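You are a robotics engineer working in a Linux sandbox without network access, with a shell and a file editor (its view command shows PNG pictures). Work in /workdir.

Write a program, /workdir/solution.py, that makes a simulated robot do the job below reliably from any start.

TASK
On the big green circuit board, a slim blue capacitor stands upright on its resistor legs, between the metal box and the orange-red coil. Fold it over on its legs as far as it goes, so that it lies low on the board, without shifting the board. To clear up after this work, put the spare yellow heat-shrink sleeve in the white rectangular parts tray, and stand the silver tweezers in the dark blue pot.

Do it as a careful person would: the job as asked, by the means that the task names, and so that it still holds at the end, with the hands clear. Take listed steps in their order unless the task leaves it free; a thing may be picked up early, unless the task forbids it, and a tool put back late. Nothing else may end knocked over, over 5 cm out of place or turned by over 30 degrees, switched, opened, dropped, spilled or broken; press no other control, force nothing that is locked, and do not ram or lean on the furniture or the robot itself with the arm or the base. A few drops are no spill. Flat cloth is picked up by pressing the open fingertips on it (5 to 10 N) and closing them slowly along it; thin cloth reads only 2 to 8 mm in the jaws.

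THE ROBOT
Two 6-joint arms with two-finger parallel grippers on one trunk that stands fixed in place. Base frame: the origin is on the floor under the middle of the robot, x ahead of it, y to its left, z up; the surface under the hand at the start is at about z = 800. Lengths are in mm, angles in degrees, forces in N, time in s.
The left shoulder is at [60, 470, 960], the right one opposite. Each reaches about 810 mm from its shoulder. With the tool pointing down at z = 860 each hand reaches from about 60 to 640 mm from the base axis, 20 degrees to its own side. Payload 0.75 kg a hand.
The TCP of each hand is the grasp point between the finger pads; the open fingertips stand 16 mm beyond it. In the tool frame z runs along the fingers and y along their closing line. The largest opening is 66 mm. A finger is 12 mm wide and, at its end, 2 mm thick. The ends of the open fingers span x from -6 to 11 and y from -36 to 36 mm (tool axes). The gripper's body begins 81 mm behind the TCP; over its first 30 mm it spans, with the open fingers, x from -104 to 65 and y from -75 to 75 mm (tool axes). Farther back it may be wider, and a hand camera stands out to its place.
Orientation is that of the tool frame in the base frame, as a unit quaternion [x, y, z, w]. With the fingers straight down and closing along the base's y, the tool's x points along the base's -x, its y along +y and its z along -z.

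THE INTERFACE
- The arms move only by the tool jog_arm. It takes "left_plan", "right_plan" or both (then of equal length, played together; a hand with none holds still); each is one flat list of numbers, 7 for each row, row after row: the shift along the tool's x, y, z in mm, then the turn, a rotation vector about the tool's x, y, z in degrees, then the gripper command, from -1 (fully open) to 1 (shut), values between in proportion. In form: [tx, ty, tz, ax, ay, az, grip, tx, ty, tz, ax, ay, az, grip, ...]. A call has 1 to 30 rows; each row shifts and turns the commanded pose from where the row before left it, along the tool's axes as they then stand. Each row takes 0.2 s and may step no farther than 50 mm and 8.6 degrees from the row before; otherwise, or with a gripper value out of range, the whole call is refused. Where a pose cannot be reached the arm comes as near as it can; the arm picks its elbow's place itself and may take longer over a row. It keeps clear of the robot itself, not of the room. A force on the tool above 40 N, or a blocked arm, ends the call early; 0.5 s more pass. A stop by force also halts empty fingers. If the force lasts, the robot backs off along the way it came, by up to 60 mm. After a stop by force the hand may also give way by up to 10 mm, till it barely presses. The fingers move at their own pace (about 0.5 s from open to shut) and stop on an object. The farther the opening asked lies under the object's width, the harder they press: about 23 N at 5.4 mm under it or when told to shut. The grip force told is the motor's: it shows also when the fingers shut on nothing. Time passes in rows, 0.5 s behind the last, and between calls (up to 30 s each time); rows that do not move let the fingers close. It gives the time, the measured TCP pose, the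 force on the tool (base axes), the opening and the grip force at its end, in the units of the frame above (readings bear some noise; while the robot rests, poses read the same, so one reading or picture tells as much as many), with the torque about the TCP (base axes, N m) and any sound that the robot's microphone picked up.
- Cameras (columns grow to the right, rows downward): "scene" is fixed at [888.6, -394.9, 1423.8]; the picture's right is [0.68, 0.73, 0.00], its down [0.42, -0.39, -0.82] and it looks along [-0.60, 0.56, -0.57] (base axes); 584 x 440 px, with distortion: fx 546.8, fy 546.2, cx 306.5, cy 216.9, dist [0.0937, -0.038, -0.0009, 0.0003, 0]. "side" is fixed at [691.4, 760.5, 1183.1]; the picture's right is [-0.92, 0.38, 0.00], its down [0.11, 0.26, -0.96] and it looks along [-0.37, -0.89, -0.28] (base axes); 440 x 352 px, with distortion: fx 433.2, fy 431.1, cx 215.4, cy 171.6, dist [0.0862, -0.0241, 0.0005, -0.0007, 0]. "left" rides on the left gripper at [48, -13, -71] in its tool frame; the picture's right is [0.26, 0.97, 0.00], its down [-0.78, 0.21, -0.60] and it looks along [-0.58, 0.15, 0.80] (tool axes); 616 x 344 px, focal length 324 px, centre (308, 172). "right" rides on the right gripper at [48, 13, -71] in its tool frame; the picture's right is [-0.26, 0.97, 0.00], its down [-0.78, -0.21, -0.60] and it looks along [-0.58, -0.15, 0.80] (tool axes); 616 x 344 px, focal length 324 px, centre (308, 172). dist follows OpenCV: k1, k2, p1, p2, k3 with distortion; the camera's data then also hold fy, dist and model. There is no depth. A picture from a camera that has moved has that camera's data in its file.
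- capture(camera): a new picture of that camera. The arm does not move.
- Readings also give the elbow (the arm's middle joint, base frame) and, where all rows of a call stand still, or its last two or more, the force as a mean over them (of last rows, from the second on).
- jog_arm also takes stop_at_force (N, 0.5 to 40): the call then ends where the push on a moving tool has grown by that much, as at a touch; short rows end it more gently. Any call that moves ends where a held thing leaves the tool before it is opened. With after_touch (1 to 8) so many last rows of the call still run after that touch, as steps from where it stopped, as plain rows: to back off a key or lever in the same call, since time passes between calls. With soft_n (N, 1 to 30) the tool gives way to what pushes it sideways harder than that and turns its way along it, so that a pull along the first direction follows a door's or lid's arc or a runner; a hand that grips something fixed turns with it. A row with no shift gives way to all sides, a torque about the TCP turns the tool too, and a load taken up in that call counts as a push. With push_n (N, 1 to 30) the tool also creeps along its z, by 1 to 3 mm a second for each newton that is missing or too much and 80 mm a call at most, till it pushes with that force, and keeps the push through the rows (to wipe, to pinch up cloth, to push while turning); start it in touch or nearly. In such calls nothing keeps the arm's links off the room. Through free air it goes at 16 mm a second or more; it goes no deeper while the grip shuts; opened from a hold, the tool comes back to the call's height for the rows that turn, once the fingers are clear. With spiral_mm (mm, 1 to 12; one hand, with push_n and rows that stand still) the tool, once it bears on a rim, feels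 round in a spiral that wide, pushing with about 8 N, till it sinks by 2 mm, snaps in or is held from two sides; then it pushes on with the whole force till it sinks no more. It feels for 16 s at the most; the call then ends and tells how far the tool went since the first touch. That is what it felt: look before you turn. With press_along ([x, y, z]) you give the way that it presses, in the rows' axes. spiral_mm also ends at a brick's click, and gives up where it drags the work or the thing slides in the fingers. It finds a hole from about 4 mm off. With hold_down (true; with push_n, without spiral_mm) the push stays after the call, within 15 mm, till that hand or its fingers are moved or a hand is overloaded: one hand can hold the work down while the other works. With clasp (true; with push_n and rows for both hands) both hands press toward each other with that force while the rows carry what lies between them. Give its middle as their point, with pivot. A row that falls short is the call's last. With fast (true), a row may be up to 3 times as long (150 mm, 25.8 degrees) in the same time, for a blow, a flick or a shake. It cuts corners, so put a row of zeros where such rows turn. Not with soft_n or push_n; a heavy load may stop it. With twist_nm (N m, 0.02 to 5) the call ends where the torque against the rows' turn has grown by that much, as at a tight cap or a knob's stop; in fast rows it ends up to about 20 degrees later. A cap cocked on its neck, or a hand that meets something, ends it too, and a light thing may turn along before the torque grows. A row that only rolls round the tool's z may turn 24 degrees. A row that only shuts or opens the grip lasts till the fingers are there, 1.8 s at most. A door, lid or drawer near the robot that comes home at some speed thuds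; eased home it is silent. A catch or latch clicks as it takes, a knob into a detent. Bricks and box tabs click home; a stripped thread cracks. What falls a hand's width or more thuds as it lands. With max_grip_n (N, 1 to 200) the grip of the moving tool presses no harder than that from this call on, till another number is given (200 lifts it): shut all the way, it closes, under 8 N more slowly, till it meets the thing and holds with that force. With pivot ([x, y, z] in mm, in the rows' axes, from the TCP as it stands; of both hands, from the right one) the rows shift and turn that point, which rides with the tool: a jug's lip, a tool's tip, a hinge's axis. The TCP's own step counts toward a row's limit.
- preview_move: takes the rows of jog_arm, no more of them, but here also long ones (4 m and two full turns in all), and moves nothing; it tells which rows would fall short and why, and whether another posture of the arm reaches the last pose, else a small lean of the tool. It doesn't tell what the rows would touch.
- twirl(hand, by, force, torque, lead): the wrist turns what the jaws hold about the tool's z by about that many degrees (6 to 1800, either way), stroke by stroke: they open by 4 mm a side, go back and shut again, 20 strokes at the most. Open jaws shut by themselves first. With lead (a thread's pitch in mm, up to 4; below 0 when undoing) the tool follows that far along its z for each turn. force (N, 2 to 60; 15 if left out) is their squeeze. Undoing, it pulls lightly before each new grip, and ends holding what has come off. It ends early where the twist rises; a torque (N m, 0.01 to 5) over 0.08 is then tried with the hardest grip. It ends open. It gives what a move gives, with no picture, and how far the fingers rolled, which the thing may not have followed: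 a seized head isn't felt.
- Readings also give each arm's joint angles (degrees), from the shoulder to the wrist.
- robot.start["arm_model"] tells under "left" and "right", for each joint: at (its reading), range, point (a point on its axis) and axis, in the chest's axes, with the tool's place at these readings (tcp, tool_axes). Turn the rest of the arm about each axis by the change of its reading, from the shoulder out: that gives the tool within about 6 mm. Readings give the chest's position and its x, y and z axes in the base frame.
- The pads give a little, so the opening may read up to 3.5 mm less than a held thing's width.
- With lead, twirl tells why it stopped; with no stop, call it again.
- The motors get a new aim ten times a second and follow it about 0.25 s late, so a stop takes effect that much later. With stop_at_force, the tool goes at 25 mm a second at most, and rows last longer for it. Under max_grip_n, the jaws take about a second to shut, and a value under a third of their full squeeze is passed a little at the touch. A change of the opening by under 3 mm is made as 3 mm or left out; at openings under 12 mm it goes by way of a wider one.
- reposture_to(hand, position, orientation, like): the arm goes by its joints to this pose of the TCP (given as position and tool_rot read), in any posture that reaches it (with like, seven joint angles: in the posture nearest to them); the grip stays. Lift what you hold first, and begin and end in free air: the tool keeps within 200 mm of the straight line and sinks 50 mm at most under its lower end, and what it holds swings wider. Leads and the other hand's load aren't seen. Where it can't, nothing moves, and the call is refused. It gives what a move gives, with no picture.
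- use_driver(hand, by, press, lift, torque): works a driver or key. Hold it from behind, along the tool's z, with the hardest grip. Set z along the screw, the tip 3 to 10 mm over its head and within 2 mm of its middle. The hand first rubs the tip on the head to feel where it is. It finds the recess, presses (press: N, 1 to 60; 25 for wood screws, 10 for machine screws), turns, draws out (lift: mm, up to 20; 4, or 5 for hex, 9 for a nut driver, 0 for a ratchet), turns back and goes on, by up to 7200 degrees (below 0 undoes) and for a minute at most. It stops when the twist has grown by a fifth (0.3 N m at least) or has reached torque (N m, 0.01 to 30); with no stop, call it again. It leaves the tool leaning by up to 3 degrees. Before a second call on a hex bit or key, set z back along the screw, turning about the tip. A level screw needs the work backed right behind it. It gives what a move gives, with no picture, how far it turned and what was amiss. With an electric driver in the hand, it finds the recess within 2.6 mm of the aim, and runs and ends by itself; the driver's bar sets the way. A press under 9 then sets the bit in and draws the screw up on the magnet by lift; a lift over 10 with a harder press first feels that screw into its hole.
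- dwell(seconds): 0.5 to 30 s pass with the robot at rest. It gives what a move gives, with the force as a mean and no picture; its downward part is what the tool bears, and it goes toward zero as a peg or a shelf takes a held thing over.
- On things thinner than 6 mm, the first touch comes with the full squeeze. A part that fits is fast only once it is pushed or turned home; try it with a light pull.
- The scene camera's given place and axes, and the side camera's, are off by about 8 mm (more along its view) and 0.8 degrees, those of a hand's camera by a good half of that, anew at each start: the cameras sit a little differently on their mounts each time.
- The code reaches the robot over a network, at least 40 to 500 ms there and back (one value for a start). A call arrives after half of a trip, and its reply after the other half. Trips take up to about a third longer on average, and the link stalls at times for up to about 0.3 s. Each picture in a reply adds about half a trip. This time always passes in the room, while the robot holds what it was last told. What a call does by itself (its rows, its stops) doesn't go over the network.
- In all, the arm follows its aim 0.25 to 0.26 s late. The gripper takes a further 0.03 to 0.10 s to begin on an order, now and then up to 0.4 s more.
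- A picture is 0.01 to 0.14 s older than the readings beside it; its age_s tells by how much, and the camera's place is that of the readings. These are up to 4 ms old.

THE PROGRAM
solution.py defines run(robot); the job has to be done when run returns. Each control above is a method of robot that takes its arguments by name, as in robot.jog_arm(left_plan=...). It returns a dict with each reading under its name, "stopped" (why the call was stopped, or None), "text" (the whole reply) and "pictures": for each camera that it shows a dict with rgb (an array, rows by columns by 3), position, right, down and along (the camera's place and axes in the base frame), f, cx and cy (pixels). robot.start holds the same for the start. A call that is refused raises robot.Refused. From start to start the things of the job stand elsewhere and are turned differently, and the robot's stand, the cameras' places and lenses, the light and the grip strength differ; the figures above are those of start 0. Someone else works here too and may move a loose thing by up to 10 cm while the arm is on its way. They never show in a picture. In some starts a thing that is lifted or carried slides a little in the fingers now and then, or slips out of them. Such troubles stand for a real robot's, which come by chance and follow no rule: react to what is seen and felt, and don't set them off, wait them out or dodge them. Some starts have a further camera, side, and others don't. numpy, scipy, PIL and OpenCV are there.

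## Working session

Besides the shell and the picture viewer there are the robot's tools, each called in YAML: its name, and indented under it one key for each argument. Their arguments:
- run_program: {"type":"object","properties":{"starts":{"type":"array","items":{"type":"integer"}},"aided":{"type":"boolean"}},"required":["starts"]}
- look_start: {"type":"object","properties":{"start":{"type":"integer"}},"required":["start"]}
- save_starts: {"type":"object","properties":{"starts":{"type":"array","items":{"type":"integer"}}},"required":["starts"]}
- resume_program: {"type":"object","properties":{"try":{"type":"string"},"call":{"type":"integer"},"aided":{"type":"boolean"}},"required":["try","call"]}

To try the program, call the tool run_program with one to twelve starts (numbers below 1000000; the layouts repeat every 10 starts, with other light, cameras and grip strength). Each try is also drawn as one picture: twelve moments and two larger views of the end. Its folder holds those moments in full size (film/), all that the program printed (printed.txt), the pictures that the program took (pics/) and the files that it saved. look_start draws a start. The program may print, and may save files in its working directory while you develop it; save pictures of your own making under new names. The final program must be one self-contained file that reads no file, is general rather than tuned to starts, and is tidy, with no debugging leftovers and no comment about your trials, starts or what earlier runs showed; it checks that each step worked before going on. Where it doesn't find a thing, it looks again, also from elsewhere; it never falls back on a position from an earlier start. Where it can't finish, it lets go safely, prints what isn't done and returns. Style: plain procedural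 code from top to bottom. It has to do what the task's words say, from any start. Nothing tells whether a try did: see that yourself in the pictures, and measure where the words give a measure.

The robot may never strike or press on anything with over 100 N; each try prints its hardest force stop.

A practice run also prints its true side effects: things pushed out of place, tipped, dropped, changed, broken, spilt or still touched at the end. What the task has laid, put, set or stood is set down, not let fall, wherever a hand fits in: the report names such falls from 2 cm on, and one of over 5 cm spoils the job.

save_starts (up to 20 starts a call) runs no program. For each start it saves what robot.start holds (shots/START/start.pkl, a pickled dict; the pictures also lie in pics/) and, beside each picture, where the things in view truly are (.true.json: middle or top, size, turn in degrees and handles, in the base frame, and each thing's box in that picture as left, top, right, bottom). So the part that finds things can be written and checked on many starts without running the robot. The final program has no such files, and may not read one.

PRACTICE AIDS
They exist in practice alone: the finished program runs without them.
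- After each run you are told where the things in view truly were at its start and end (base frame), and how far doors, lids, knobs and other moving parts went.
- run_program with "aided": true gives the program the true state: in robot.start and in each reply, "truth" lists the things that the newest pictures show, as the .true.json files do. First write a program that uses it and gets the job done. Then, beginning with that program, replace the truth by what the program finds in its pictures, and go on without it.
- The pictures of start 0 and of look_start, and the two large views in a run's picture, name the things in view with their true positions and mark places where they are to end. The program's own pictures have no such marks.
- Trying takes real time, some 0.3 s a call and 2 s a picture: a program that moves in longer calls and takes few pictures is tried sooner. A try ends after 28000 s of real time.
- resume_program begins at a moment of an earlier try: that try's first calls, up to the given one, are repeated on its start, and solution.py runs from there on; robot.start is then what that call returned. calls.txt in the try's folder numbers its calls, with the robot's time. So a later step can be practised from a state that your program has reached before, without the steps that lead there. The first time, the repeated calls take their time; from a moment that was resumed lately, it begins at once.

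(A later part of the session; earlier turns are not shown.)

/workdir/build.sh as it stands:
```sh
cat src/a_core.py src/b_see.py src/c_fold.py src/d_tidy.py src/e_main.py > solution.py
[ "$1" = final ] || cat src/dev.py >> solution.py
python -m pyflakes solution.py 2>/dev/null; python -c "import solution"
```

View /workdir/runs/067_start520/film.png

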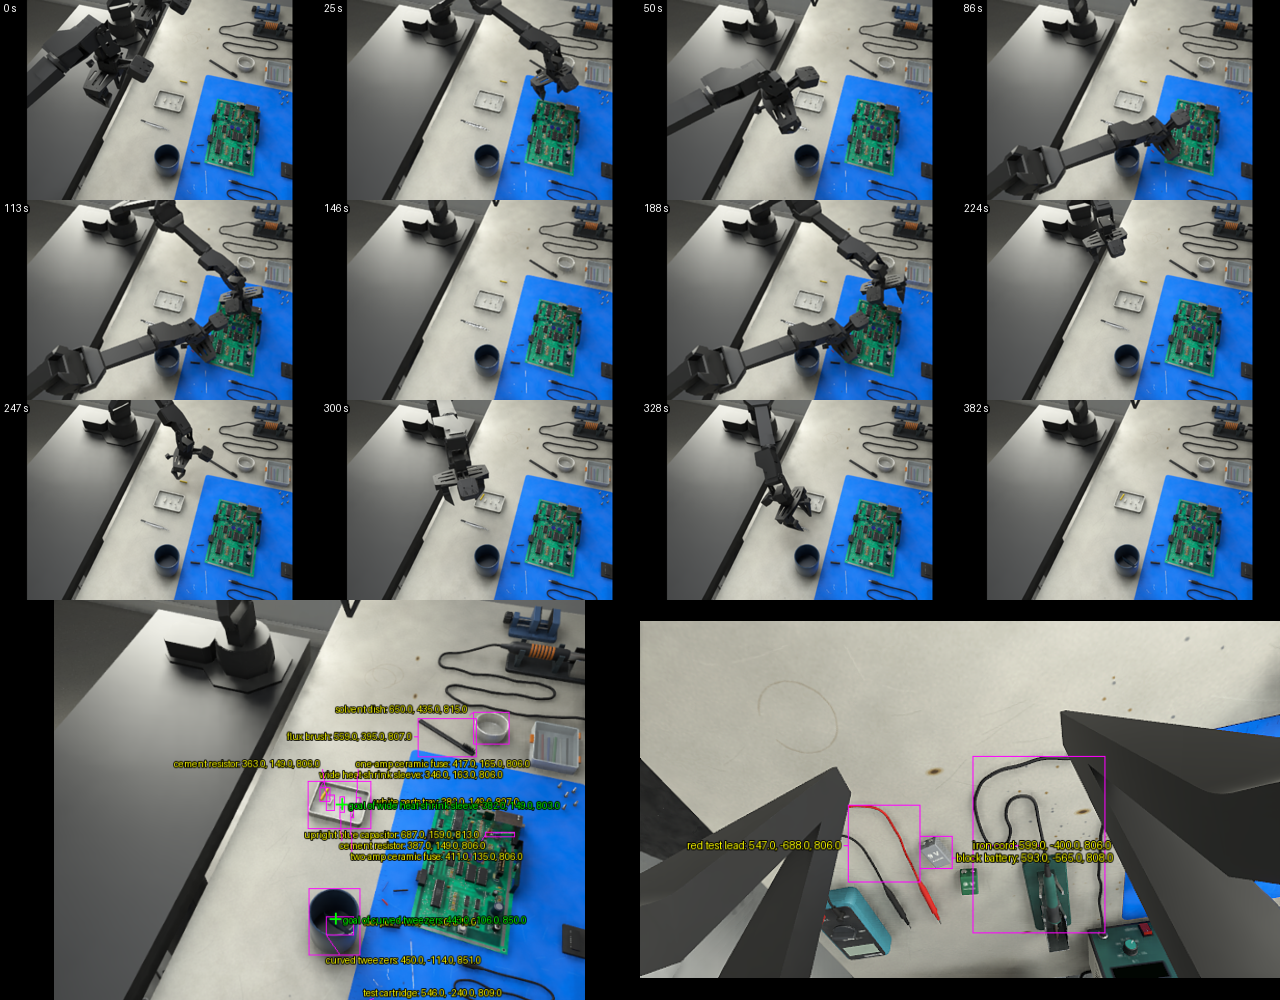

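View /workdir/runs/067_start522/film.png

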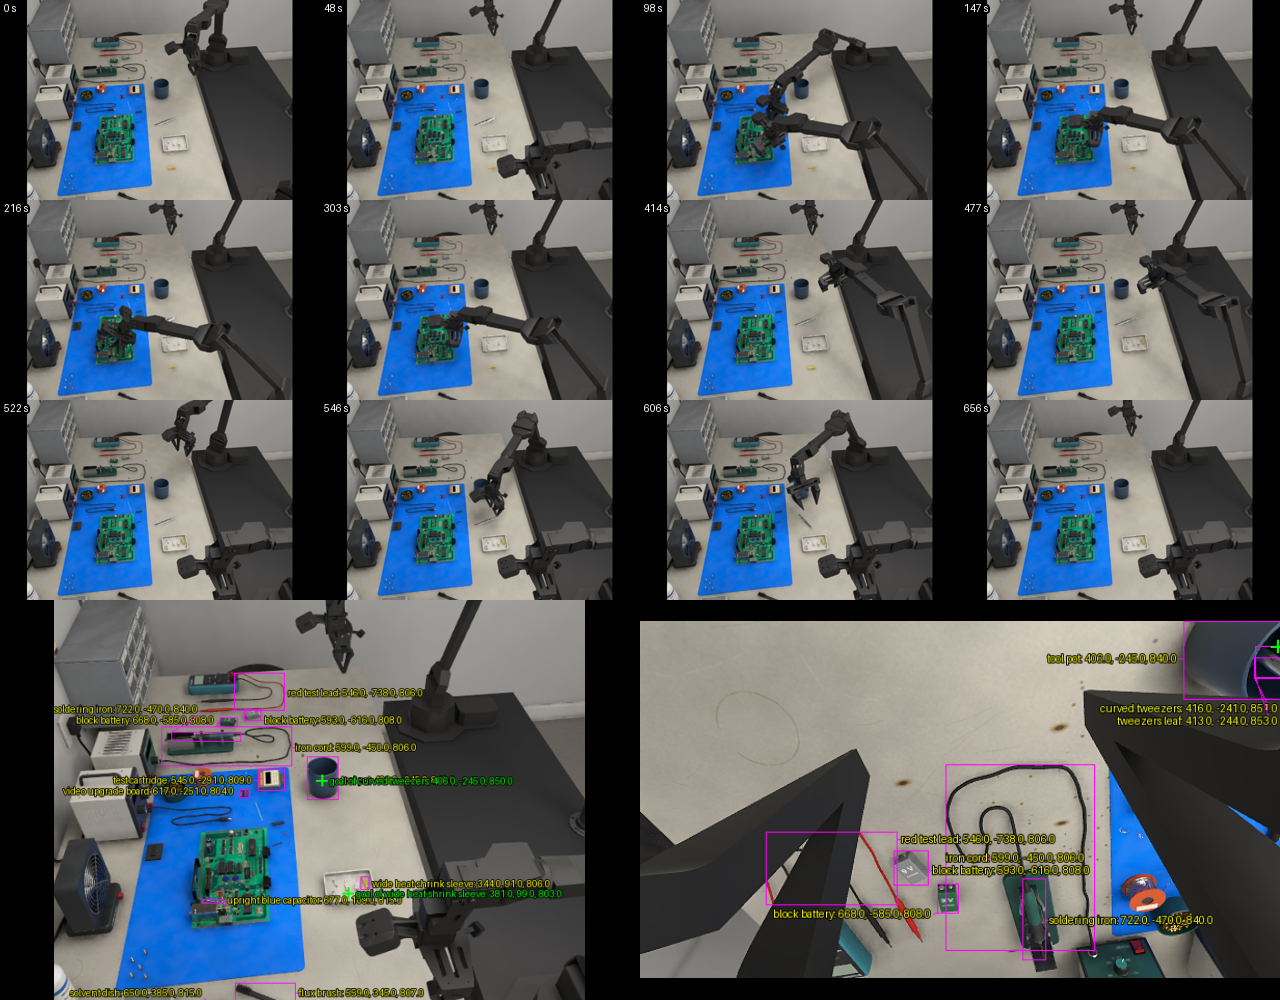

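```bash
cd /workdir && cat src/dev.py && echo ------- && cat presses.py && echo ------- && cat replay.py && echo ------- && cat mkexp.py && echo ------ && cat calls.py && echo ----- && cat lg.py && echo ----- && cat summ.py
```

```text
# ---- development helpers
import pickle, time
np.set_printoptions(precision=1,suppress=True,linewidth=200)
LOG=[];NOTES=[]
def say(*a):
    NOTES.append((len(LOG),)+a); print(len(LOG),*a)
def newest(name):
    for n,kw,r in LOG[::-1]:
        if n!='jog_arm':
            t=[t for t in r.get('truth',[]) if name in t['name'] and 'centre' in t]
            if t: return t[0]
def spy(name,after):
    f=globals()[name]
    def g(*a,**k):
        r=f(*a,**k)
        try: after(r,*a,**k)
        except Exception as e: print('spy',name,repr(e))
        return r
    globals()[name]=g
def err(arm,pose): return hand_pose(arm)[:3,3]-pose[:3,3]
def cap():
    c=newest('upright blue'); return c and (c['now'],c['pivot'][:2])
spy('rest_on_board',lambda r,a,p:r or say('rest',r,err(a,p)))
spy('reach_behind',lambda r,a,c:r or say('behind',r,err(a,on_lead(a,c,c.angle-10,45))))
(lambda *a:0)('fold_over',lambda r,a,c:say('end',err(a,on_lead(a,c,68,42))))
spy('fold_angle',lambda r,*a:len(LOG)>30 and say('angle',r,cap()))
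spy('search',lambda r,a,k:NOTES.append((len(LOG),a.side[0],k.name,r.place[:2],r.score)))
def tilt():
    t=newest('curved'); return t and t['centre']
spy('shows_tweezers_in',lambda r,*a:say('in pot',r,tilt()))
SEEN=[]
def record(kind,attr='find'):
    f=getattr(kind,attr)
    def g(view,near=None):
        m=f(view,near)
        if view.arm is not None: SEEN.append((kind.name,len(LOG)-1,view.arm.side,view.pose.copy(),near,m.place.copy(),m.along.copy(),m.score))
        return m
    setattr(kind,attr,g)
for kind in (SLEEVE,TWEEZERS): record(kind,'find_under_hand')
spy('last_look',lambda r,a,k,t:say('last',k.name,r and round(r.score,2)))
for kind in (SLEEVE,TWEEZERS,TRAY,POT): record(kind)
spy('pick_up',lambda r,a,k,t,p,*o:say('picked',r is not None,a.opening,None if r is None else ('z %.1f'%r[2,3],(r[:3,3]-t.place)[:2],round(np.degrees(np.arccos(-r[2,2]))))))
spy('follow',lambda r,a,*p:r and say('moved',[x.place for x in p]))
(lambda *a:0)('watch',lambda r,a,k:r.from_afar.score<k.least and say('hidden',k.name,round(r.from_afar.score,2)))
(lambda *a:0)('touch_down',lambda r,a,p:say('down',round(err(a,p)[2],1),np.array(LOG[-1][2][a.side+'_contact_force'])))
spy('handier_place',lambda r,*a:say('handier',r))
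_init=Unfinished.__init__
def _say_init(self,*a): say('unfinished',*a); _init(self,*a)
Unfinished.__init__=_say_init
_mj=move_joints
def move_joints(arm,waypoints,*a,**k):
    pts=[arm.joints]+list(waypoints)
    for p,q in zip(pts,pts[1:]):
        z=[forward(arm,j+arm.offsets)[0][2,3] for j in np.linspace(p,q,9)]
        if min(z)<min(z[0],z[-1])-28: say('sink',arm.side,round(z[0]),round(min(z)),round(z[-1]))
    return _mj(arm,waypoints,*a,**k)
spy('play',lambda r,a,*x,**k:r or say('STOP',a.side,(LOG[-1][2]['stopped'] or '')[:70] or [l[:110] for l in LOG[-1][2]['text'].split('\n') if 'reach' in l]))
_sip=stand_in_pot
def stand_in_pot(arm,grasp,tweezers,pot):
    keep=lambda o:{k:v for k,v in vars(o).items() if k not in ('robot','other','view','kind','first_view')}
    pickle.dump((len(LOG)-1,keep(arm),keep(arm.other),grasp,keep(tweezers),keep(pot)),open('state.pkl','wb'))
    return _sip(arm,grasp,tweezers,pot)
def show(arm,tag):
    T=arm.robot.capture(camera='scene')['truth']+arm.robot.capture(camera=arm.side)['truth']
    t=[t for t in T if 'curved' in t['name']];p=[t for t in T if 'tool pot' in t['name']];ahead=unit(level(hand_pose(arm)[:3,2]))
    if t and p:
        d=np.array(t[0]['centre'])-p[0]['centre']
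        say(tag,'radial %.0f lateral %.0f'%(d@ahead,d@np.cross(UP,ahead)),'z',t[0]['centre'][2],'tilt',t[0]['tilt'],t[0]['foot_top_z'],'hand',round(np.degrees(np.arccos(-hand_pose(arm)[2,2]))),arm.joints[2:].round())
_so=set_opening
def set_opening(arm,opening,*a,**k):
    inpot=hand_pose(arm)[2,3]>850 and 5<opening<40 and arm.grip>0.9 and 'truth' in arm.robot.start
    if inpot: show(arm,'before')
    r=_so(arm,opening,*a,**k)
    if inpot: show(arm,'opened')
    return r
job=run
def run(robot):
    for name in ('jog_arm','capture'):
        def mk(name,f):
            def g(**kw):
                r=f(**kw); LOG.append((name,kw,r)); return r
            return g
        setattr(robot,name,mk(name,getattr(robot,name)))
    LOG.append(('start',{},robot.start))
    try: job(robot)
    finally: pickle.dump((LOG,NOTES),open('log.pkl','wb'));pickle.dump(SEEN,open('seen.pkl','wb'))
-------
import pickle,sys,glob,numpy as np
from scipy.spatial.transform import Rotation as R
np.set_printoptions(precision=1,suppress=True,linewidth=220)
def tip(r,s): return np.array(r[s+'_position'])+R.from_quat(r[s+'_tool_rot']).as_matrix()@[2.5,0,16.5]
for d in sorted(sum([glob.glob('runs/%s_*'%p) for p in sys.argv[1:]],[])):
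    try: LOG,NOTES=pickle.load(open(d+'/log.pkl','rb'))
    except Exception: continue
    J=[(k,kw,r) for k,(n,kw,r) in enumerate(LOG) if n=='jog_arm']
    for (k0,kw0,r0),(k,kw,r),(k2,kw2,r2) in zip(J,J[1:],J[2:]):
        s=[s for s in ('left','right') if s+'_plan' in kw][0];o='left' if s=='right' else 'right'
        if o+'_plan' in kw0 and o+'_plan' in kw2 and r[s+'_opening']<1 and r0[o+'_opening']<1 and tip(r,s)[2]<830 and tip(r0,s)[2]<830 and tip(r,o)[2]>835:
            print(d[5:],k,s[0],tip(r0,s),'d',tip(r,s)-tip(r0,s),'d2',tip(r2,s)-tip(r,s),'F',np.array(r[s+'_contact_force']),np.array(r[s+'_joint angles'])[[3,5]],'STOP' if r['stopped'] else '')
-------
import pickle,time,sys
exec(open('/workdir/src/a_core.py').read())
import sfm
np.set_printoptions(precision=1,suppress=True,linewidth=200)
def load(run):
    L,extra=pickle.load(open(run+'/log.pkl','rb'))
    rb=SimpleNamespace(start=L[0][2]);A={h:make_arm(rb,h) for h in('left','right')};A["left"].other,A["right"].other=A["right"],A["left"]
    V={h:[make_view(rb.start['pictures'][h],A[h])] for h in A}
    for i,(n,kw,r) in enumerate(L[1:]):
        if n=='jog_arm':
            for h in A: take_readings(A[h],r)
        elif kw['camera'] in A:
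            v=make_view(r['pictures'][kw['camera']],A[kw['camera']]);v.truth=r.get('truth');v.call=i+1;V[kw['camera']].append(v)
    return rb,A,V
-------
import sys,pickle,base64,zlib,os
run=sys.argv[1]
raw=open(run+'/state.pkl','rb').read();print('call',pickle.loads(raw)[0])
os.system('sh build.sh')
open('solution.py','a').write('\nSTATE=%r\n'%base64.b64encode(zlib.compress(raw))+open('src/exp2.py').read()+'\n'+' '.join(sys.argv[2:])+'\n')
------
import pickle,sys,numpy as np
np.set_printoptions(precision=1,suppress=True,linewidth=200)
L,extra=pickle.load(open(sys.argv[1]+'/log.pkl','rb'))
a=int(sys.argv[2]) if len(sys.argv)>2 else 0; b=int(sys.argv[3]) if len(sys.argv)>3 else 999
for i,(n,kw,r) in enumerate(L):
    if n!='jog_arm' or not a<=i<=b: continue
    h='left' if 'left_plan' in kw else 'right'
    print(i,f"{r['time']:.1f}",h[0],len(kw[h+'_plan'])//7,r[h+'_position'],np.array(r[h+'_joint angles'])[[0,1,3,4,5,6]],'F',r[h+'_contact_force'],'op',r[h+'_opening'],r[h+'_grasp_force'],r['stopped'] or '',[l for l in r['text'].split('\n')[1:] if not l.startswith(('right_','left_','chest','left joints','right joints','stopped'))] or '')
-----
import pickle,sys,numpy as np
np.set_printoptions(precision=1,suppress=True,linewidth=220)
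LOG,NOTES=pickle.load(open(sys.argv[1]+'/log.pkl','rb'))
for k in range(int(sys.argv[2]),int(sys.argv[3])):
    n,kw,r=LOG[k]
    if n!='jog_arm': print(k,n,kw); continue
    side=[s for s in ('left','right') if s+'_plan' in kw][0]
    P=np.array(kw[side+'_plan']).reshape(-1,7)
    from scipy.spatial.transform import Rotation as R
    out=[]
    for s in ('left','right'):
        ax=R.from_quat(r[s+'_tool_rot']).as_matrix()
        tip=np.array(r[s+'_position'])+ax@[2.5,0,16.5]
        out.append('%s %s F%s'%(s[0],tip,np.array(r[s+'_contact_force'])))
    print(k,side[0],len(P),'t%.1f'%r['time'],*out,np.array(r['right_joint angles'])[[1,3,5]],(r['stopped'] or '')[:50])
-----
import pickle,json,glob
for s in range(20):
    d=pickle.load(open(f'shots/{s}/start.pkl','rb'))
    th={}
    for f in glob.glob(f'shots/{s}/pics/*.true.json'):
        for t in json.load(open(f))['things']:
            key=(t['name'],tuple(t.get('centre',t.get('top'))))
            th[key]=t
    print('=== ',s,list(d['pictures']),d['left_position'],d['right_position'],d['chest position'],d['pictures']['scene']['position'],d['pictures']['scene']['rgb'].shape,d['pictures']['left']['rgb'].shape,d['pictures']['left']['f'])
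    if s<11:
      for k,t in sorted(th.items()):
        if any(w in k[0] for w in ['capac','wide','tray','tweez','pot']):
            print('   ',{a:b for a,b in t.items() if a!='box'})
```

```bash
cd /workdir && cat leads2.py; echo ------; cat track.py; echo -----; cat mont.py; echo ----; cat stiff.py | head -60; ls runs | awk -F_ '{print $1}' | uniq -c | tr '\n' ' '
```

```text
import sys,numpy as np,solution as S
from leads import replay
for d in sys.argv[1:]:
    LOG,o=replay('runs/'+d)
    k=[k for k,v in o.items() if v.s=='left' and v.open<1 and v.tip[2]<830][0]
    v=o[k];print(d,k,'q',v.q,'cmd-q',v.qc-v.q)
    k2=[j for j in o if j>k][0]
    c=S.forward(v.a,v.qc)[0]@S.make_pose(-S.TIP);q=v.qc
    for i,row in enumerate(np.array(LOG[k2][1]['left_plan']).reshape(-1,7)):
        c=c@S.make_pose(row[:3],S.turn(row[3:6]));q=S.inverse(v.a,c@S.make_pose(S.TIP),q)[0]
        print(i+1,(c@S.make_pose(S.TIP))[:3,3].round(0),(q-v.q).round(1))
------
exec(open('replay.py').read())
np.set_printoptions(precision=2)
L,_=pickle.load(open(sys.argv[1]+'/log.pkl','rb'))
rb=SimpleNamespace(start=L[0][2]);A={h:make_arm(rb,h) for h in('left','right')}
a0=int(sys.argv[2]) if len(sys.argv)>2 else 0
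for i,(n,kw,r) in enumerate(L):
    if n!='jog_arm': continue
    h='left' if 'left_plan' in kw else 'right';a=A[h]
    for row in np.reshape(kw[h+'_plan'],(-1,7)):
        a.command=a.command@make_pose(-TIP)@make_pose(row[:3],turn(row[3:6]))@make_pose(TIP)
    old=a.joints;take_readings(a,r);qc=inverse(a,a.command,a.joints)[0]
    if i>=a0: print(i,h[0],len(kw[h+'_plan'])//7,'dq',a.joints-old,'cmd-q',qc-a.joints,'F',r[h+'_contact_force'])
    if r['stopped']: a.command=read_pose(a,r)
-----
import pickle,sys,cv2,numpy as np
def mont(ims,cols,out,scale=1):
    h=max(i.shape[0] for i in ims);w=max(i.shape[1] for i in ims)
    rows=(len(ims)+cols-1)//cols
    M=np.zeros((rows*h,cols*w,3),np.uint8)
    for k,i in enumerate(ims):
        M[k//cols*h:k//cols*h+i.shape[0],k%cols*w:k%cols*w+i.shape[1]]=i
    if scale!=1: M=cv2.resize(M,None,fx=scale,fy=scale,interpolation=cv2.INTER_CUBIC)
    cv2.imwrite(out,M[:,:,::-1])
if __name__=='__main__':
    D=[pickle.load(open(f'shots/{s}/start.pkl','rb')) for s in range(20)]
    for c in ['scene','left','right']:
        mont([d['pictures'][c]['rgb'] for d in D[:10]],3,f'v/{c}.png')
----
exec(open('replay.py').read())
def trace(run):
    L,extra=pickle.load(open(run+'/log.pkl','rb'))
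    rb=SimpleNamespace(start=L[0][2]);A={h:make_arm(rb,h) for h in('left','right')};out=[]
    for i,(n,kw,r) in enumerate(L):
        if n!='jog_arm': continue
        h='left' if 'left_plan' in kw else 'right';a=A[h]
        c=a.command@make_pose(-TIP)
        for row in np.reshape(kw[h+'_plan'],(-1,7)): c=c@make_pose(row[:3],turn(row[3:6]))
        a.command=c@make_pose(TIP);take_readings(a,r)
        qc=inverse(a,a.command,a.joints)[0]
        P,J=forward(a,a.joints);F=np.array(r[h+'_contact_force']);M=np.array(r[h+'_moment'])*1000
        M=M+np.cross(np.array(r[h+'_position'])-P[:3,3],F)
        tau=-(J[:3].T@F*180/np.pi+J[3:].T@M)/1000
        out.append(SimpleNamespace(i=i,h=h,q=a.joints.copy(),e=qc-a.joints,tau=tau,J=J,F=F,P=P,stop=r['stopped']))
        if r['stopped'] or 'out of reach' in r['text']: a.command=read_pose(a,r)
    return out
if __name__=='__main__':
  for run in sys.argv[1:]:
    T=trace(run)
    for h in ('left','right'):
        t=[x for x in T if x.h==h and not x.stop];e=np.array([x.e for x in t]);tau=np.array([x.tau for x in t])
        reach=np.array([np.linalg.norm(level(x.P[:3,3]-[60,470 if h=='left' else -470,0])) for x in t])
        o=[]
        for j in range(6):
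            X=np.c_[e[:,j],np.ones(len(e)),reach/1000];b=np.linalg.lstsq(X,tau[:,j],rcond=None)[0];o.append(f'k{j}={b[0]:.2f}({b[1]:.1f},{b[2]:.1f}) r{np.std(tau[:,j]-X@b):.2f}')
        print(run,h,*o)
    for x in T:
        if x.q[1]>50 and x.P[2,3]<900 : print(x.i,x.h,x.P[:3,3],'e',x.e,'tau',x.tau,'F',x.F)
      1 002       1 003       1 004       4 005       3 006       1 007       1 008       2 009       2 010       1 011       1 012       1 013       2 014       2 015       2 016       1 017       2 018       3 019       3 020       1 021       4 022       5 023       1 024       1 025       1 026       6 027       6 028       2 029       3 030       3 031       2 032       4 033       3 034       1 035       5 036       4 037       1 038       1 039       1 040       1 041       1 042       5 043       3 044       1 045       1 046      10 047       1 048       1 049       2 050      10 051      10 052       1 053       1 054       6 055       8 056       7 057      10 058       2 059       1 060      10 061       1 062       1 063       1 064       1 065       1 066      10 067 
```

```bash
cd /workdir && sh build.sh && tail -3 solution.py && cat leads.py | head -40
```

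```text
    LOG.append(('start',{},robot.start))
    try: job(robot)
    finally: pickle.dump((LOG,NOTES),open('log.pkl','wb'));pickle.dump(SEEN,open('seen.pkl','wb'))
import pickle,sys,glob,numpy as np
from types import SimpleNamespace as NS
from scipy.spatial.transform import Rotation as R
import solution as S
np.set_printoptions(precision=2,suppress=True,linewidth=220)
def replay(d):
    LOG,NOTES=pickle.load(open(d+'/log.pkl','rb'))
    rb=NS(start=LOG[0][2]); A={s:S.make_arm(rb,s) for s in ('left','right')}
    out={}
    for k,(n,kw,r) in enumerate(LOG):
        if n!='jog_arm': continue
        s=[s for s in A if s+'_plan' in kw][0];a=A[s]
        c=a.command@S.make_pose(-S.TIP)
        for row in np.array(kw[s+'_plan']).reshape(-1,7): c=c@S.make_pose(row[:3],S.turn(row[3:6]))
        a.command=c@S.make_pose(S.TIP)
        asked=a.command.copy();q0=a.joints.copy()
        stopped=bool(r['stopped']) or 'out of reach' in r['text']
        for e in A.values(): S.take_readings(e,r,anew=stopped)
        qc=S.inverse(a,asked,a.joints)[0]
        out[k]=NS(s=s,q=a.joints.copy(),q0=q0,qc=qc,F=np.array(r[s+'_contact_force']),stopped=stopped,tip=S.hand_pose(a)[:3,3],a=a,open=r[s+'_opening'],J=S.forward(a,a.joints)[1])
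    return LOG,out
if __name__=='__main__':
  for d in sys.argv[1:]:
    LOG,o=replay('runs/'+d); print(d)
    for k,v in o.items():
        if v.s=='right' and v.open<1 and v.tip[2]<845 and k<62:
            out=S.unit(S.level(v.tip-v.a.shoulder))
            pred=lambda dq:-np.linalg.solve((v.J*np.array([[180/np.pi/1000]*6]*3+[[1]*6]*3)).T,S.STIFFNESS*dq)[:3]
            f=lambda F:np.array([F@out,F[2]]).round(0)
            print(k,v.tip.round(1),'lead',(v.qc-v.q),'moved',(v.q-v.q0)[[1,2,4]],'F',f(v.F),'model',f(pred(v.qc-v.q)),'if stuck',f(pred(v.qc-v.q0)),'STOP'*v.stopped)
```

run_program:
  starts: [520,522]
  aided: true

```text
start 520: the program ran to its end; ended at 307 s after 144 calls; force stops 0; side effects: none; picture: runs/068_start520/film.png
truly, at the start (base frame, mm): upright blue capacitor middle [663.0, 161.0, 824.0], turned to -0.0 degrees (shut 0.0, open 68.0); wide heat-shrink sleeve middle [410.0, 270.0, 803.0], turned -90.0 degrees; white parts tray top [380.0, 150.0, 803.0], turned -90.0 degrees; curved tweezers middle [357.0, 31.0, 801.0], turned 173.0 degrees; tool pot middle [443.0, -106.0, 840.0], turned 17.0 degrees; cement resistor middle [362.0, 150.0, 806.0], turned -96.0 degrees; tweezers leaf middle [357.0, 31.0, 805.0], turned to 5.0 degrees (shut 5.0, open 0.0); cement resistor middle [386.0, 150.0, 806.0], turned -82.0 degrees; white parts tray middle [380.0, 150.0, 807.0], turned -90.0 degrees; one-amp ceramic fuse middle [416.0, 166.0, 806.0], turned -90.0 degrees; two-amp ceramic fuse middle [410.0, 136.0, 806.0], turned -70.0 degrees; wide heat-shrink sleeve middle [534.0, -72.0, 805.0], turned -80.0 degrees; thin heat-shrink sleeve middle [538.0, -2.0, 803.0], turned -70.0 degrees; solid-core audio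 wire middle [581.0, -122.0, 803.0], turned -90.0 degrees; video chip middle [609.0, 172.0, 811.0], turned -90.0 degrees; test cartridge middle [546.0, -240.0, 809.0], turned -90.0 degrees
truly, at the end (base frame, mm): upright blue capacitor middle [680.0, 161.0, 813.0], turned to 68.0 degrees (shut 0.0, open 68.0); wide heat-shrink sleeve middle [344.0, 165.0, 806.0], turned 171.0 degrees; white parts tray top [378.0, 150.0, 803.0], turned -90.0 degrees; curved tweezers middle [460.0, -131.0, 863.0], turned -28.0 degrees; tool pot middle [443.0, -106.0, 840.0], turned 17.0 degrees; flux brush middle [559.0, 395.0, 807.0], turned -28.0 degrees; iron cord middle [599.0, -400.0, 806.0]; block battery middle [593.0, -565.0, 808.0], turned 105.0 degrees; one-amp ceramic fuse middle [415.0, 166.0, 806.0], turned -90.0 degrees; cement resistor middle [361.0, 150.0, 806.0], turned -96.0 degrees; cement resistor middle [385.0, 150.0, 806.0], turned -82.0 degrees; white parts tray middle [378.0, 150.0, 807.0], turned -90.0 degrees; red test lead middle [547.0, -688.0, 806.0]; solvent dish middle [650.0, 435.0, 815.0], turned -90.0 degrees; test cartridge middle [546.0, -240.0, 809.0], turned -90.0 degrees; tweezers leaf middle [456.0, -129.0, 864.0], turned to 5.0 degrees (shut 5.0, open 0.0)
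truly, parts that move: upright blue capacitor turns from 0 (shut) to 68 (open) degrees: -0 at the start, -0 to 68 on the way, 68 at the end; tweezers leaf turns from 5 (shut) to 0 (open) degrees: 5 at the start, 4.7 to 5 on the way, 5 at the end; phase trimmer wheel turns from -130 (shut) to 130 (open) degrees: -0 at the start, -0 to -0 on the way, -0 at the end; hue trimmer wheel turns from -130 (shut) to 130 (open) degrees: -0 at the start, -0 to -0 on the way, -0 at the end; channel switch slides from 0 (shut) to 5 (open) mm: 0 at the start, 0 to 0 on the way, 0 at the end; board power switch slides from 0 (shut) to 6 (open) mm: 0 at the start, 0 to 0 on the way, 0 at the end; reset button slides from 0 (shut) to 2 (open) mm: -0 at the start, -0 to -0 on the way, -0 at the end
60 angle 67.5 (68.0, [663.0, 157.0])
Done: fold the capacitor over
79 last sleeve 0.77
87 picked True 6.1 ('z 799.1', array([ 1.2, -0.4]), 0)
Done: put the sleeve in the tray
119 last tweezers 0.79
129 picked True 8.1 ('z 800.7', array([-8.8,  1.9]), 31)
136 before radial 28 lateral -2 z 864.0 tilt 81 [804.0, 924.0] hand 51 [61.  3. 17.  8.]
139 opened radial 30 lateral -0 z 863.0 tilt 75 [804.0, 922.0] hand 52 [61.  3. 17.  9.]
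144 in pot True [460.0, -131.0, 863.0]
Done: stand the tweezers in the pot

start 522: the program ran to its end; ended at 418 s after 190 calls; force stops 0; side effects: none; picture: runs/068_start522/film.png
truly, at the start (base frame, mm): upright blue capacitor middle [663.0, 111.0, 824.0], turned to -0.0 degrees (shut 0.0, open 68.0); wide heat-shrink sleeve middle [410.0, 220.0, 803.0], turned -90.0 degrees; white parts tray top [380.0, 100.0, 803.0], turned -90.0 degrees; curved tweezers middle [403.0, -45.0, 801.0], turned 18.0 degrees; tool pot middle [406.0, -245.0, 840.0], turned -177.0 degrees; tweezers leaf middle [404.0, -45.0, 805.0], turned to 5.0 degrees (shut 5.0, open 0.0); cement resistor middle [362.0, 100.0, 806.0], turned -96.0 degrees; cement resistor middle [386.0, 100.0, 806.0], turned -82.0 degrees; white parts tray middle [380.0, 100.0, 807.0], turned -90.0 degrees; two-amp ceramic fuse middle [410.0, 86.0, 806.0], turned -70.0 degrees; wide heat-shrink sleeve middle [534.0, -122.0, 805.0], turned -80.0 degrees; one-amp ceramic fuse middle [416.0, 116.0, 806.0], turned -90.0 degrees; thin heat-shrink sleeve middle [538.0, -52.0, 803.0], turned -70.0 degrees; solid-core audio wire middle [580.0, -172.0, 803.0], turned -90.0 degrees; processor chip middle [599.0, -42.0, 811.0], turned -90.0 degrees; test cartridge middle [546.0, -290.0, 809.0], turned -90.0 degrees
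truly, at the end (base frame, mm): upright blue capacitor middle [679.0, 110.0, 813.0], turned to 68.0 degrees (shut 0.0, open 68.0); wide heat-shrink sleeve middle [345.0, 93.0, 806.0], turned -174.0 degrees; white parts tray top [381.0, 99.0, 803.0], turned -90.0 degrees; curved tweezers middle [431.0, -230.0, 863.0], turned 47.0 degrees; tool pot middle [406.0, -245.0, 840.0], turned -177.0 degrees; tweezers leaf middle [429.0, -234.0, 864.0], turned to 5.0 degrees (shut 5.0, open 0.0); iron cord middle [599.0, -450.0, 806.0]; test cartridge middle [546.0, -290.0, 809.0], turned -90.0 degrees; block battery middle [593.0, -616.0, 808.0], turned 105.0 degrees; flux brush middle [559.0, 345.0, 807.0], turned -28.0 degrees; red test lead middle [546.0, -738.0, 806.0]; wand cable middle [648.0, 539.0, 807.0]; soldering iron middle [722.0, -470.0, 840.0], turned -90.0 degrees; block battery middle [668.0, -585.0, 808.0], turned 80.0 degrees; solvent dish middle [650.0, 385.0, 815.0], turned -90.0 degrees; video upgrade board middle [618.0, -250.0, 804.0], turned -90.0 degrees
truly, parts that move: upright blue capacitor turns from 0 (shut) to 68 (open) degrees: -0 at the start, -0 to 68 on the way, 68 at the end; tweezers leaf turns from 5 (shut) to 0 (open) degrees: 5 at the start, 5 to 5 on the way, 5 at the end; board power switch slides from 0 (shut) to 6 (open) mm: 0 at the start, 0 to 0 on the way, 0 at the end; vice screw knob turns from 0 (shut) to 2340 (open) degrees: 0 at the start, 0 to 0 on the way, 0 at the end; phase trimmer wheel turns from -130 (shut) to 130 (open) degrees: -0 at the start, -0 to -0 on the way, 0 at the end; hue trimmer wheel turns from -130 (shut) to 130 (open) degrees: -0 at the start, -0 to -0 on the way, 0 at the end; channel switch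 slides from 0 (shut) to 5 (open) mm: 0 at the start, 0 to 0 on the way, 0 at the end; reset button slides from 0 (shut) to 2 (open) mm: -0 at the start, -0 to -0 on the way, -0 at the end
62 angle 69.0 (68.0, [662.0, 107.0])
Done: fold the capacitor over
81 last sleeve 0.73
91 picked True 6.2 ('z 800.9', array([3.2, 1.5]), 1)
Done: put the sleeve in the tray
121 unfinished the left hand is badly placed for the tweezers and the pot
132 handier namespace(place=array([388., -41., 802.]), along=array([-0.9,  0.4,  0. ]), length=121.0, width=10.0)
137 last tweezers 0.83
146 picked True 8.2 ('z 799.6', array([10.6,  1.5]), 0)
168 last tweezers 0.8
175 picked True 8.1 ('z 801.8', array([13.4, -5.9]), 24)
182 before radial 25 lateral -2 z 865.0 tilt 81 [804.0, 925.0] hand 57 [142.  -2. -30.  -4.]
185 opened radial 29 lateral -2 z 863.0 tilt 76 [803.0, 922.0] hand 57 [142.  -2. -30.  -5.]
190 in pot True [431.0, -230.0, 863.0]
Done: stand the tweezers in the pot
```

```bash
cd /workdir && cat > probe.py <<'EOF'
import numpy as np
from scipy.spatial.transform import Rotation as R
np.set_printoptions(precision=1, suppress=True, linewidth=200)
def run(robot):
    r = robot.start
    for s in ("left", "right"):
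        if s + "_position" in r:
            ax = R.from_quat(r[s + "_tool_rot"]).as_matrix()
            print(s, "tip", np.array(r[s + "_position"]) + ax @ [2.5, 0, 16.5], "z", (100 * ax[:, 2]).round(), "F", r[s + "_contact_force"], "q", r[s + "_joint angles"], r[s + "_opening"], r.get("stopped"))
    T = []
    for c in ("scene", "left", "right"):
        T += robot.capture(camera=c).get("truth", [])
    for name in ("upright blue", "processor chip", "video chip", "board power"):
        t = [t for t in T if name in t["name"]]
        if t: print(name, {k: v for k, v in t[0].items() if k in ("centre", "now", "pivot", "yaw", "axis")})
EOF
cp probe.py solution.py
```

```text
(no output)
```

resume_program:
  try: "067_start520"
  call: 48
  aided: true

```text
start 520: the program ran to its end; ended at 109 s after 3 calls; force stops 0; side effects: bench mat is still touched; main board is still touched; picture: runs/069_start520/film.png
truly, at the start (base frame, mm): upright blue capacitor middle [663.0, 161.0, 824.0], turned to -0.0 degrees (shut 0.0, open 68.0); wide heat-shrink sleeve middle [410.0, 270.0, 803.0], turned -90.0 degrees; white parts tray top [380.0, 150.0, 803.0], turned -90.0 degrees; curved tweezers middle [357.0, 31.0, 801.0], turned 173.0 degrees; tool pot middle [443.0, -106.0, 840.0], turned 17.0 degrees; cement resistor middle [362.0, 150.0, 806.0], turned -96.0 degrees; tweezers leaf middle [357.0, 31.0, 805.0], turned to 5.0 degrees (shut 5.0, open 0.0); cement resistor middle [386.0, 150.0, 806.0], turned -82.0 degrees; white parts tray middle [380.0, 150.0, 807.0], turned -90.0 degrees; one-amp ceramic fuse middle [416.0, 166.0, 806.0], turned -90.0 degrees; two-amp ceramic fuse middle [410.0, 136.0, 806.0], turned -70.0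 degrees; wide heat-shrink sleeve middle [534.0, -72.0, 805.0], turned -80.0 degrees; thin heat-shrink sleeve middle [538.0, -2.0, 803.0], turned -70.0 degrees; solid-core audio wire middle [581.0, -122.0, 803.0], turned -90.0 degrees; video chip middle [609.0, 172.0, 811.0], turned -90.0 degrees; test cartridge middle [546.0, -240.0, 809.0], turned -90.0 degrees
truly, at the end (base frame, mm): upright blue capacitor middle [663.0, 161.0, 824.0], turned to -0.0 degrees (shut 0.0, open 68.0); wide heat-shrink sleeve middle [410.0, 270.0, 803.0], turned -90.0 degrees; white parts tray top [380.0, 150.0, 803.0], turned -90.0 degrees; curved tweezers middle [357.0, 31.0, 801.0], turned 173.0 degrees; tool pot middle [443.0, -106.0, 840.0], turned 17.0 degrees; thin heat-shrink sleeve middle [538.0, -2.0, 803.0], turned -70.0 degrees; processor chip middle [599.0, 8.0, 811.0], turned -90.0 degrees; video chip middle [609.0, 172.0, 811.0], turned -90.0 degrees; board power switch middle [612.0, -44.0, 816.0], slid to 0.0 (shut 0.0, open 6.0); wide heat-shrink sleeve middle [534.0, -72.0, 805.0], turned -80.0 degrees; phase trimmer wheel middle [636.0, 99.0, 810.0], turned to 0.0 degrees (shut -130.0, open 130.0); hue trimmer wheel middle [658.0, 99.0, 810.0], turned to 0.0 degrees (shut -130.0, open 130.0); console circuit board middle [642.0, 79.0, 819.0], turned -90.0 degrees; reset button middle [649.0, -44.0, 814.0], slid to -0.0 (shut 0.0, open 2.0); bus buffer chip middle [629.0, 69.0, 811.0], turned -90.0 degrees; channel switch middle [726.0, 160.0, 810.0], slid to 0.0 (shut 0.0, open 5.0)
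truly, parts that move: upright blue capacitor turns from 0 (shut) to 68 (open) degrees: -0 at the start, -0 to -0 on the way, -0 at the end; tweezers leaf turns from 5 (shut) to 0 (open) degrees: 5 at the start, 5 to 5 on the way, 5 at the end; phase trimmer wheel turns from -130 (shut) to 130 (open) degrees: -0 at the start, -0 to -0 on the way, 0 at the end; hue trimmer wheel turns from -130 (shut) to 130 (open) degrees: -0 at the start, -0 to -0 on the way, 0 at the end; board power switch slides from 0 (shut) to 6 (open) mm: 0 at the start, 0 to 0 on the way, 0 at the end; reset button slides from 0 (shut) to 2 (open) mm: -0 at the start, -0 to -0 on the way, -0 at the end; channel switch slides from 0 (shut) to 5 (open) mm: 0 at the start, 0 to 0 on the way, 0 at the end
left tip [648.1 166.4 849.9] z [ 38. -18. -91.] F [16.1, -8.0, -4.2] q [27.7, 53.0, 0.0, 45.9, -0.8, 56.3, -74.3] 0.0 None
right tip [567.   -1.4 812.1] z [ 36.  38. -85.] F [-0.6, -0.6, 17.9] q [42.0, 58.8, 0.0, 44.0, 3.3, 45.9, -2.4] 0.0 None
upright blue {'centre': [663.0, 161.0, 824.0], 'axis': [0.0, 1.0, 0.0], 'pivot': [663.0, 157.0, 806.0], 'now': -0.0}
processor chip {'centre': [599.0, 8.0, 811.0], 'yaw': -90.0}
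video chip {'centre': [609.0, 172.0, 811.0], 'yaw': -90.0}
board power {'centre': [612.0, -44.0, 816.0], 'axis': [1.0, 0.0, 0.0], 'now': 0.0}
```

resume_program:
  try: "067_start520"
  call: 49
  aided: true

```text
start 520: the program ran to its end; ended at 114 s after 3 calls; force stops 0; side effects: bench mat is still touched; audio stack is still touched; picture: runs/070_start520/film.png
truly, at the start (base frame, mm): upright blue capacitor middle [663.0, 161.0, 824.0], turned to -0.0 degrees (shut 0.0, open 68.0); wide heat-shrink sleeve middle [410.0, 270.0, 803.0], turned -90.0 degrees; white parts tray top [380.0, 150.0, 803.0], turned -90.0 degrees; curved tweezers middle [357.0, 31.0, 801.0], turned 173.0 degrees; tool pot middle [443.0, -106.0, 840.0], turned 17.0 degrees; cement resistor middle [362.0, 150.0, 806.0], turned -96.0 degrees; tweezers leaf middle [357.0, 31.0, 805.0], turned to 5.0 degrees (shut 5.0, open 0.0); cement resistor middle [386.0, 150.0, 806.0], turned -82.0 degrees; white parts tray middle [380.0, 150.0, 807.0], turned -90.0 degrees; one-amp ceramic fuse middle [416.0, 166.0, 806.0], turned -90.0 degrees; two-amp ceramic fuse middle [410.0, 136.0, 806.0], turned -70.0 degrees; wide heat-shrink sleeve middle [534.0, -72.0, 805.0], turned -80.0 degrees; thin heat-shrink sleeve middle [538.0, -2.0, 803.0], turned -70.0 degrees; solid-core audio wire middle [581.0, -122.0, 803.0], turned -90.0 degrees; video chip middle [609.0, 172.0, 811.0], turned -90.0 degrees; test cartridge middle [546.0, -240.0, 809.0], turned -90.0 degrees
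truly, at the end (base frame, mm): upright blue capacitor middle [685.0, 159.0, 817.0], turned to 54.7 degrees (shut 0.0, open 68.0); wide heat-shrink sleeve middle [410.0, 270.0, 803.0], turned -90.0 degrees; white parts tray top [380.0, 150.0, 803.0], turned -90.0 degrees; curved tweezers middle [357.0, 31.0, 801.0], turned 173.0 degrees; tool pot middle [443.0, -106.0, 840.0], turned 17.0 degrees; thin heat-shrink sleeve middle [538.0, -2.0, 804.0], turned -70.0 degrees; processor chip middle [602.0, 8.0, 811.0], turned -91.0 degrees; fine heat-shrink sleeve middle [510.0, -2.0, 803.0], turned -15.0 degrees; board power switch middle [613.0, -44.0, 816.0], slid to 0.0 (shut 0.0, open 6.0); wide heat-shrink sleeve middle [534.0, -72.0, 805.0], turned -80.0 degrees; hue trimmer wheel middle [664.0, 98.0, 810.0], turned to 0.0 degrees (shut -130.0, open 130.0); video chip middle [616.0, 172.0, 811.0], turned -91.0 degrees; console circuit board middle [647.0, 78.0, 819.0], turned -91.0 degrees; phase trimmer wheel middle [641.0, 99.0, 810.0], turned to 0.0 degrees (shut -130.0, open 130.0); reset button middle [650.0, -45.0, 814.0], slid to -0.0 (shut 0.0, open 2.0); ram one memory chip middle [673.0, 63.0, 811.0], turned -91.0 degrees
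truly, parts that move: upright blue capacitor turns from 0 (shut) to 68 (open) degrees: -0 at the start, -0 to 54.7 on the way, 54.7 at the end; tweezers leaf turns from 5 (shut) to 0 (open) degrees: 5 at the start, 5 to 5 on the way, 5 at the end; board power switch slides from 0 (shut) to 6 (open) mm: 0 at the start, 0 to 0 on the way, 0 at the end; phase trimmer wheel turns from -130 (shut) to 130 (open) degrees: 0 at the start, 0 to 0 on the way, 0 at the end; hue trimmer wheel turns from -130 (shut) to 130 (open) degrees: 0 at the start, 0 to 0 on the way, 0 at the end; reset button slides from 0 (shut) to 2 (open) mm: -0 at the start, -0 to -0 on the way, -0 at the end; channel switch slides from 0 (shut) to 5 (open) mm: 0 at the start, 0 to 0 on the way, 0 at the end
left tip [695.7 165.6 825.6] z [ 58. -19. -79.] F [-3.7, 3.0, 12.1] q [27.5, 57.0, 0.0, 47.7, -9.2, 38.0, -53.5] 0.0 None
right tip [562.3  -2.3 808.6] z [ 34.  36. -87.] F [-11.4, -9.7, 21.5] q [42.2, 59.0, 0.0, 43.8, 3.2, 47.2, -2.3] 0.0 None
upright blue {'centre': [685.0, 159.0, 817.0], 'axis': [0.03, 1.0, 0.0], 'pivot': [670.0, 156.0, 806.0], 'now': 54.7}
processor chip {'centre': [602.0, 8.0, 811.0], 'yaw': -91.0}
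video chip {'centre': [616.0, 172.0, 811.0], 'yaw': -91.0}
board power {'centre': [613.0, -44.0, 816.0], 'axis': [1.0, -0.03, 0.0], 'now': 0.0}
```

resume_program:
  try: "067_start522"
  call: 50
  aided: true

```text
start 522: the program ran to its end; ended at 121 s after 3 calls; force stops 0; side effects: main board is still touched; picture: runs/071_start522/film.png
truly, at the start (base frame, mm): upright blue capacitor middle [663.0, 111.0, 824.0], turned to -0.0 degrees (shut 0.0, open 68.0); wide heat-shrink sleeve middle [410.0, 220.0, 803.0], turned -90.0 degrees; white parts tray top [380.0, 100.0, 803.0], turned -90.0 degrees; curved tweezers middle [403.0, -45.0, 801.0], turned 18.0 degrees; tool pot middle [406.0, -245.0, 840.0], turned -177.0 degrees; tweezers leaf middle [404.0, -45.0, 805.0], turned to 5.0 degrees (shut 5.0, open 0.0); cement resistor middle [362.0, 100.0, 806.0], turned -96.0 degrees; cement resistor middle [386.0, 100.0, 806.0], turned -82.0 degrees; white parts tray middle [380.0, 100.0, 807.0], turned -90.0 degrees; two-amp ceramic fuse middle [410.0, 86.0, 806.0], turned -70.0 degrees; wide heat-shrink sleeve middle [534.0, -122.0, 805.0], turned -80.0 degrees; one-amp ceramic fuse middle [416.0, 116.0, 806.0], turned -90.0 degrees; thin heat-shrink sleeve middle [538.0, -52.0, 803.0], turned -70.0 degrees; solid-core audio wire middle [580.0, -172.0, 803.0], turned -90.0 degrees; processor chip middle [599.0, -42.0, 811.0], turned -90.0 degrees; test cartridge middle [546.0, -290.0, 809.0], turned -90.0 degrees
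truly, at the end (base frame, mm): upright blue capacitor middle [679.0, 111.0, 815.0], turned to 60.3 degrees (shut 0.0, open 68.0); wide heat-shrink sleeve middle [410.0, 220.0, 803.0], turned -90.0 degrees; white parts tray top [380.0, 100.0, 803.0], turned -90.0 degrees; curved tweezers middle [403.0, -45.0, 801.0], turned 18.0 degrees; tool pot middle [406.0, -245.0, 840.0], turned -177.0 degrees; processor chip middle [599.0, -42.0, 811.0], turned -90.0 degrees; thin heat-shrink sleeve middle [538.0, -52.0, 803.0], turned -70.0 degrees; board power switch middle [612.0, -94.0, 816.0], slid to 0.1 (shut 0.0, open 6.0); wide heat-shrink sleeve middle [534.0, -122.0, 805.0], turned -80.0 degrees; console circuit board middle [643.0, 29.0, 819.0], turned -90.0 degrees; video chip middle [609.0, 122.0, 811.0], turned -90.0 degrees; reset button middle [649.0, -94.0, 814.0], slid to -0.0 (shut 0.0, open 2.0); ram two memory chip middle [649.0, 15.0, 811.0], turned -90.0 degrees; ram one memory chip middle [669.0, 15.0, 811.0], turned -90.0 degrees; blue bench mat middle [675.0, -30.0, 801.0], turned -90.0 degrees; barrel plug middle [670.0, -150.0, 807.0], turned -90.0 degrees
truly, parts that move: upright blue capacitor turns from 0 (shut) to 68 (open) degrees: -0 at the start, -0 to 60.3 on the way, 60.3 at the end; tweezers leaf turns from 5 (shut) to 0 (open) degrees: 5 at the start, 5 to 5 on the way, 5 at the end; board power switch slides from 0 (shut) to 6 (open) mm: 0 at the start, 0 to 0.1 on the way, 0.1 at the end; vice screw knob turns from 0 (shut) to 2340 (open) degrees: 0 at the start, 0 to 0 on the way, 0 at the end; phase trimmer wheel turns from -130 (shut) to 130 (open) degrees: -0 at the start, -0 to -0 on the way, -0 at the end; hue trimmer wheel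 turns from -130 (shut) to 130 (open) degrees: -0 at the start, -0 to -0 on the way, -0 at the end; reset button slides from 0 (shut) to 2 (open) mm: -0 at the start, -0 to -0 on the way, -0 at the end
left tip [701.1 114.1 824.7] z [ 65. -19. -73.] F [26.8, -18.2, 16.6] q [32.5, 64.5, 0.0, 35.5, -17.9, 39.7, -51.9] 0.0 None
right tip [570.7 -37.6 812.7] z [ 37.  30. -88.] F [3.6, 3.7, 17.6] q [40.5, 54.6, 0.0, 51.1, -0.8, 45.7, -0.7] 0.0 None
upright blue {'centre': [679.0, 111.0, 815.0], 'axis': [0.0, 1.0, 0.0], 'pivot': [663.0, 107.0, 806.0], 'now': 60.3}
processor chip {'centre': [599.0, -42.0, 811.0], 'yaw': -90.0}
video chip {'centre': [609.0, 122.0, 811.0], 'yaw': -90.0}
board power {'centre': [612.0, -94.0, 816.0], 'axis': [1.0, 0.0, 0.0], 'now': 0.1}
```

resume_program:
  try: "067_start522"
  call: 78
  aided: true

```text
start 522: the program ran to its end; ended at 198 s after 3 calls; force stops 0; side effects: main board is still touched; audio stack is still touched; picture: runs/072_start522/film.png
truly, at the start (base frame, mm): upright blue capacitor middle [663.0, 111.0, 824.0], turned to -0.0 degrees (shut 0.0, open 68.0); wide heat-shrink sleeve middle [410.0, 220.0, 803.0], turned -90.0 degrees; white parts tray top [380.0, 100.0, 803.0], turned -90.0 degrees; curved tweezers middle [403.0, -45.0, 801.0], turned 18.0 degrees; tool pot middle [406.0, -245.0, 840.0], turned -177.0 degrees; tweezers leaf middle [404.0, -45.0, 805.0], turned to 5.0 degrees (shut 5.0, open 0.0); cement resistor middle [362.0, 100.0, 806.0], turned -96.0 degrees; cement resistor middle [386.0, 100.0, 806.0], turned -82.0 degrees; white parts tray middle [380.0, 100.0, 807.0], turned -90.0 degrees; two-amp ceramic fuse middle [410.0, 86.0, 806.0], turned -70.0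 degrees; wide heat-shrink sleeve middle [534.0, -122.0, 805.0], turned -80.0 degrees; one-amp ceramic fuse middle [416.0, 116.0, 806.0], turned -90.0 degrees; thin heat-shrink sleeve middle [538.0, -52.0, 803.0], turned -70.0 degrees; solid-core audio wire middle [580.0, -172.0, 803.0], turned -90.0 degrees; processor chip middle [599.0, -42.0, 811.0], turned -90.0 degrees; test cartridge middle [546.0, -290.0, 809.0], turned -90.0 degrees
truly, at the end (base frame, mm): upright blue capacitor middle [679.0, 110.0, 815.0], turned to 61.4 degrees (shut 0.0, open 68.0); wide heat-shrink sleeve middle [410.0, 220.0, 803.0], turned -90.0 degrees; white parts tray top [380.0, 100.0, 803.0], turned -90.0 degrees; curved tweezers middle [403.0, -45.0, 801.0], turned 18.0 degrees; tool pot middle [406.0, -245.0, 840.0], turned -177.0 degrees; processor chip middle [599.0, -43.0, 811.0], turned -90.0 degrees; thin heat-shrink sleeve middle [538.0, -52.0, 803.0], turned -70.0 degrees; board power switch middle [611.0, -95.0, 816.0], slid to 0.2 (shut 0.0, open 6.0); wide heat-shrink sleeve middle [534.0, -122.0, 805.0], turned -80.0 degrees; console circuit board middle [642.0, 28.0, 819.0], turned -90.0 degrees; video chip middle [608.0, 121.0, 811.0], turned -90.0 degrees; reset button middle [648.0, -95.0, 814.0], slid to -0.0 (shut 0.0, open 2.0); ram two memory chip middle [648.0, 15.0, 811.0], turned -90.0 degrees; ram one memory chip middle [668.0, 14.0, 811.0], turned -90.0 degrees; blue bench mat middle [675.0, -30.0, 801.0], turned -90.0 degrees; barrel plug middle [669.0, -150.0, 807.0], turned -90.0 degrees
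truly, parts that move: upright blue capacitor turns from 0 (shut) to 68 (open) degrees: -0 at the start, -0 to 61.4 on the way, 61.4 at the end; tweezers leaf turns from 5 (shut) to 0 (open) degrees: 5 at the start, 5 to 5 on the way, 5 at the end; channel switch slides from 0 (shut) to 5 (open) mm: 0.1 at the start, 0.1 to 0.1 on the way, 0.1 at the end; board power switch slides from 0 (shut) to 6 (open) mm: 0.1 at the start, 0.1 to 0.2 on the way, 0.2 at the end; reset button slides from 0 (shut) to 2 (open) mm: -0 at the start, -0 to -0 on the way, -0 at the end; fume fan switch slides from 0 (shut) to 12 (open) mm: 0 at the start, 0 to 0 on the way, 0 at the end
left tip [700.2 112.7 824. ] z [ 65. -18. -73.] F [21.1, -11.6, 14.2] q [32.7, 64.7, 0.0, 35.1, -18.2, 40.1, -51.8] 0.0 None
right tip [572.3 -37.  813.1] z [ 38.  30. -87.] F [9.3, 9.3, 16.3] q [40.5, 54.7, 0.0, 51.2, -1.3, 45.1, -0.1] 0.0 None
upright blue {'centre': [679.0, 110.0, 815.0], 'axis': [0.0, 1.0, 0.0], 'pivot': [662.0, 106.0, 806.0], 'now': 61.4}
processor chip {'centre': [599.0, -43.0, 811.0], 'yaw': -90.0}
video chip {'centre': [608.0, 121.0, 811.0], 'yaw': -90.0}
board power {'centre': [611.0, -95.0, 816.0], 'axis': [1.0, 0.0, 0.0], 'now': 0.2}
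```

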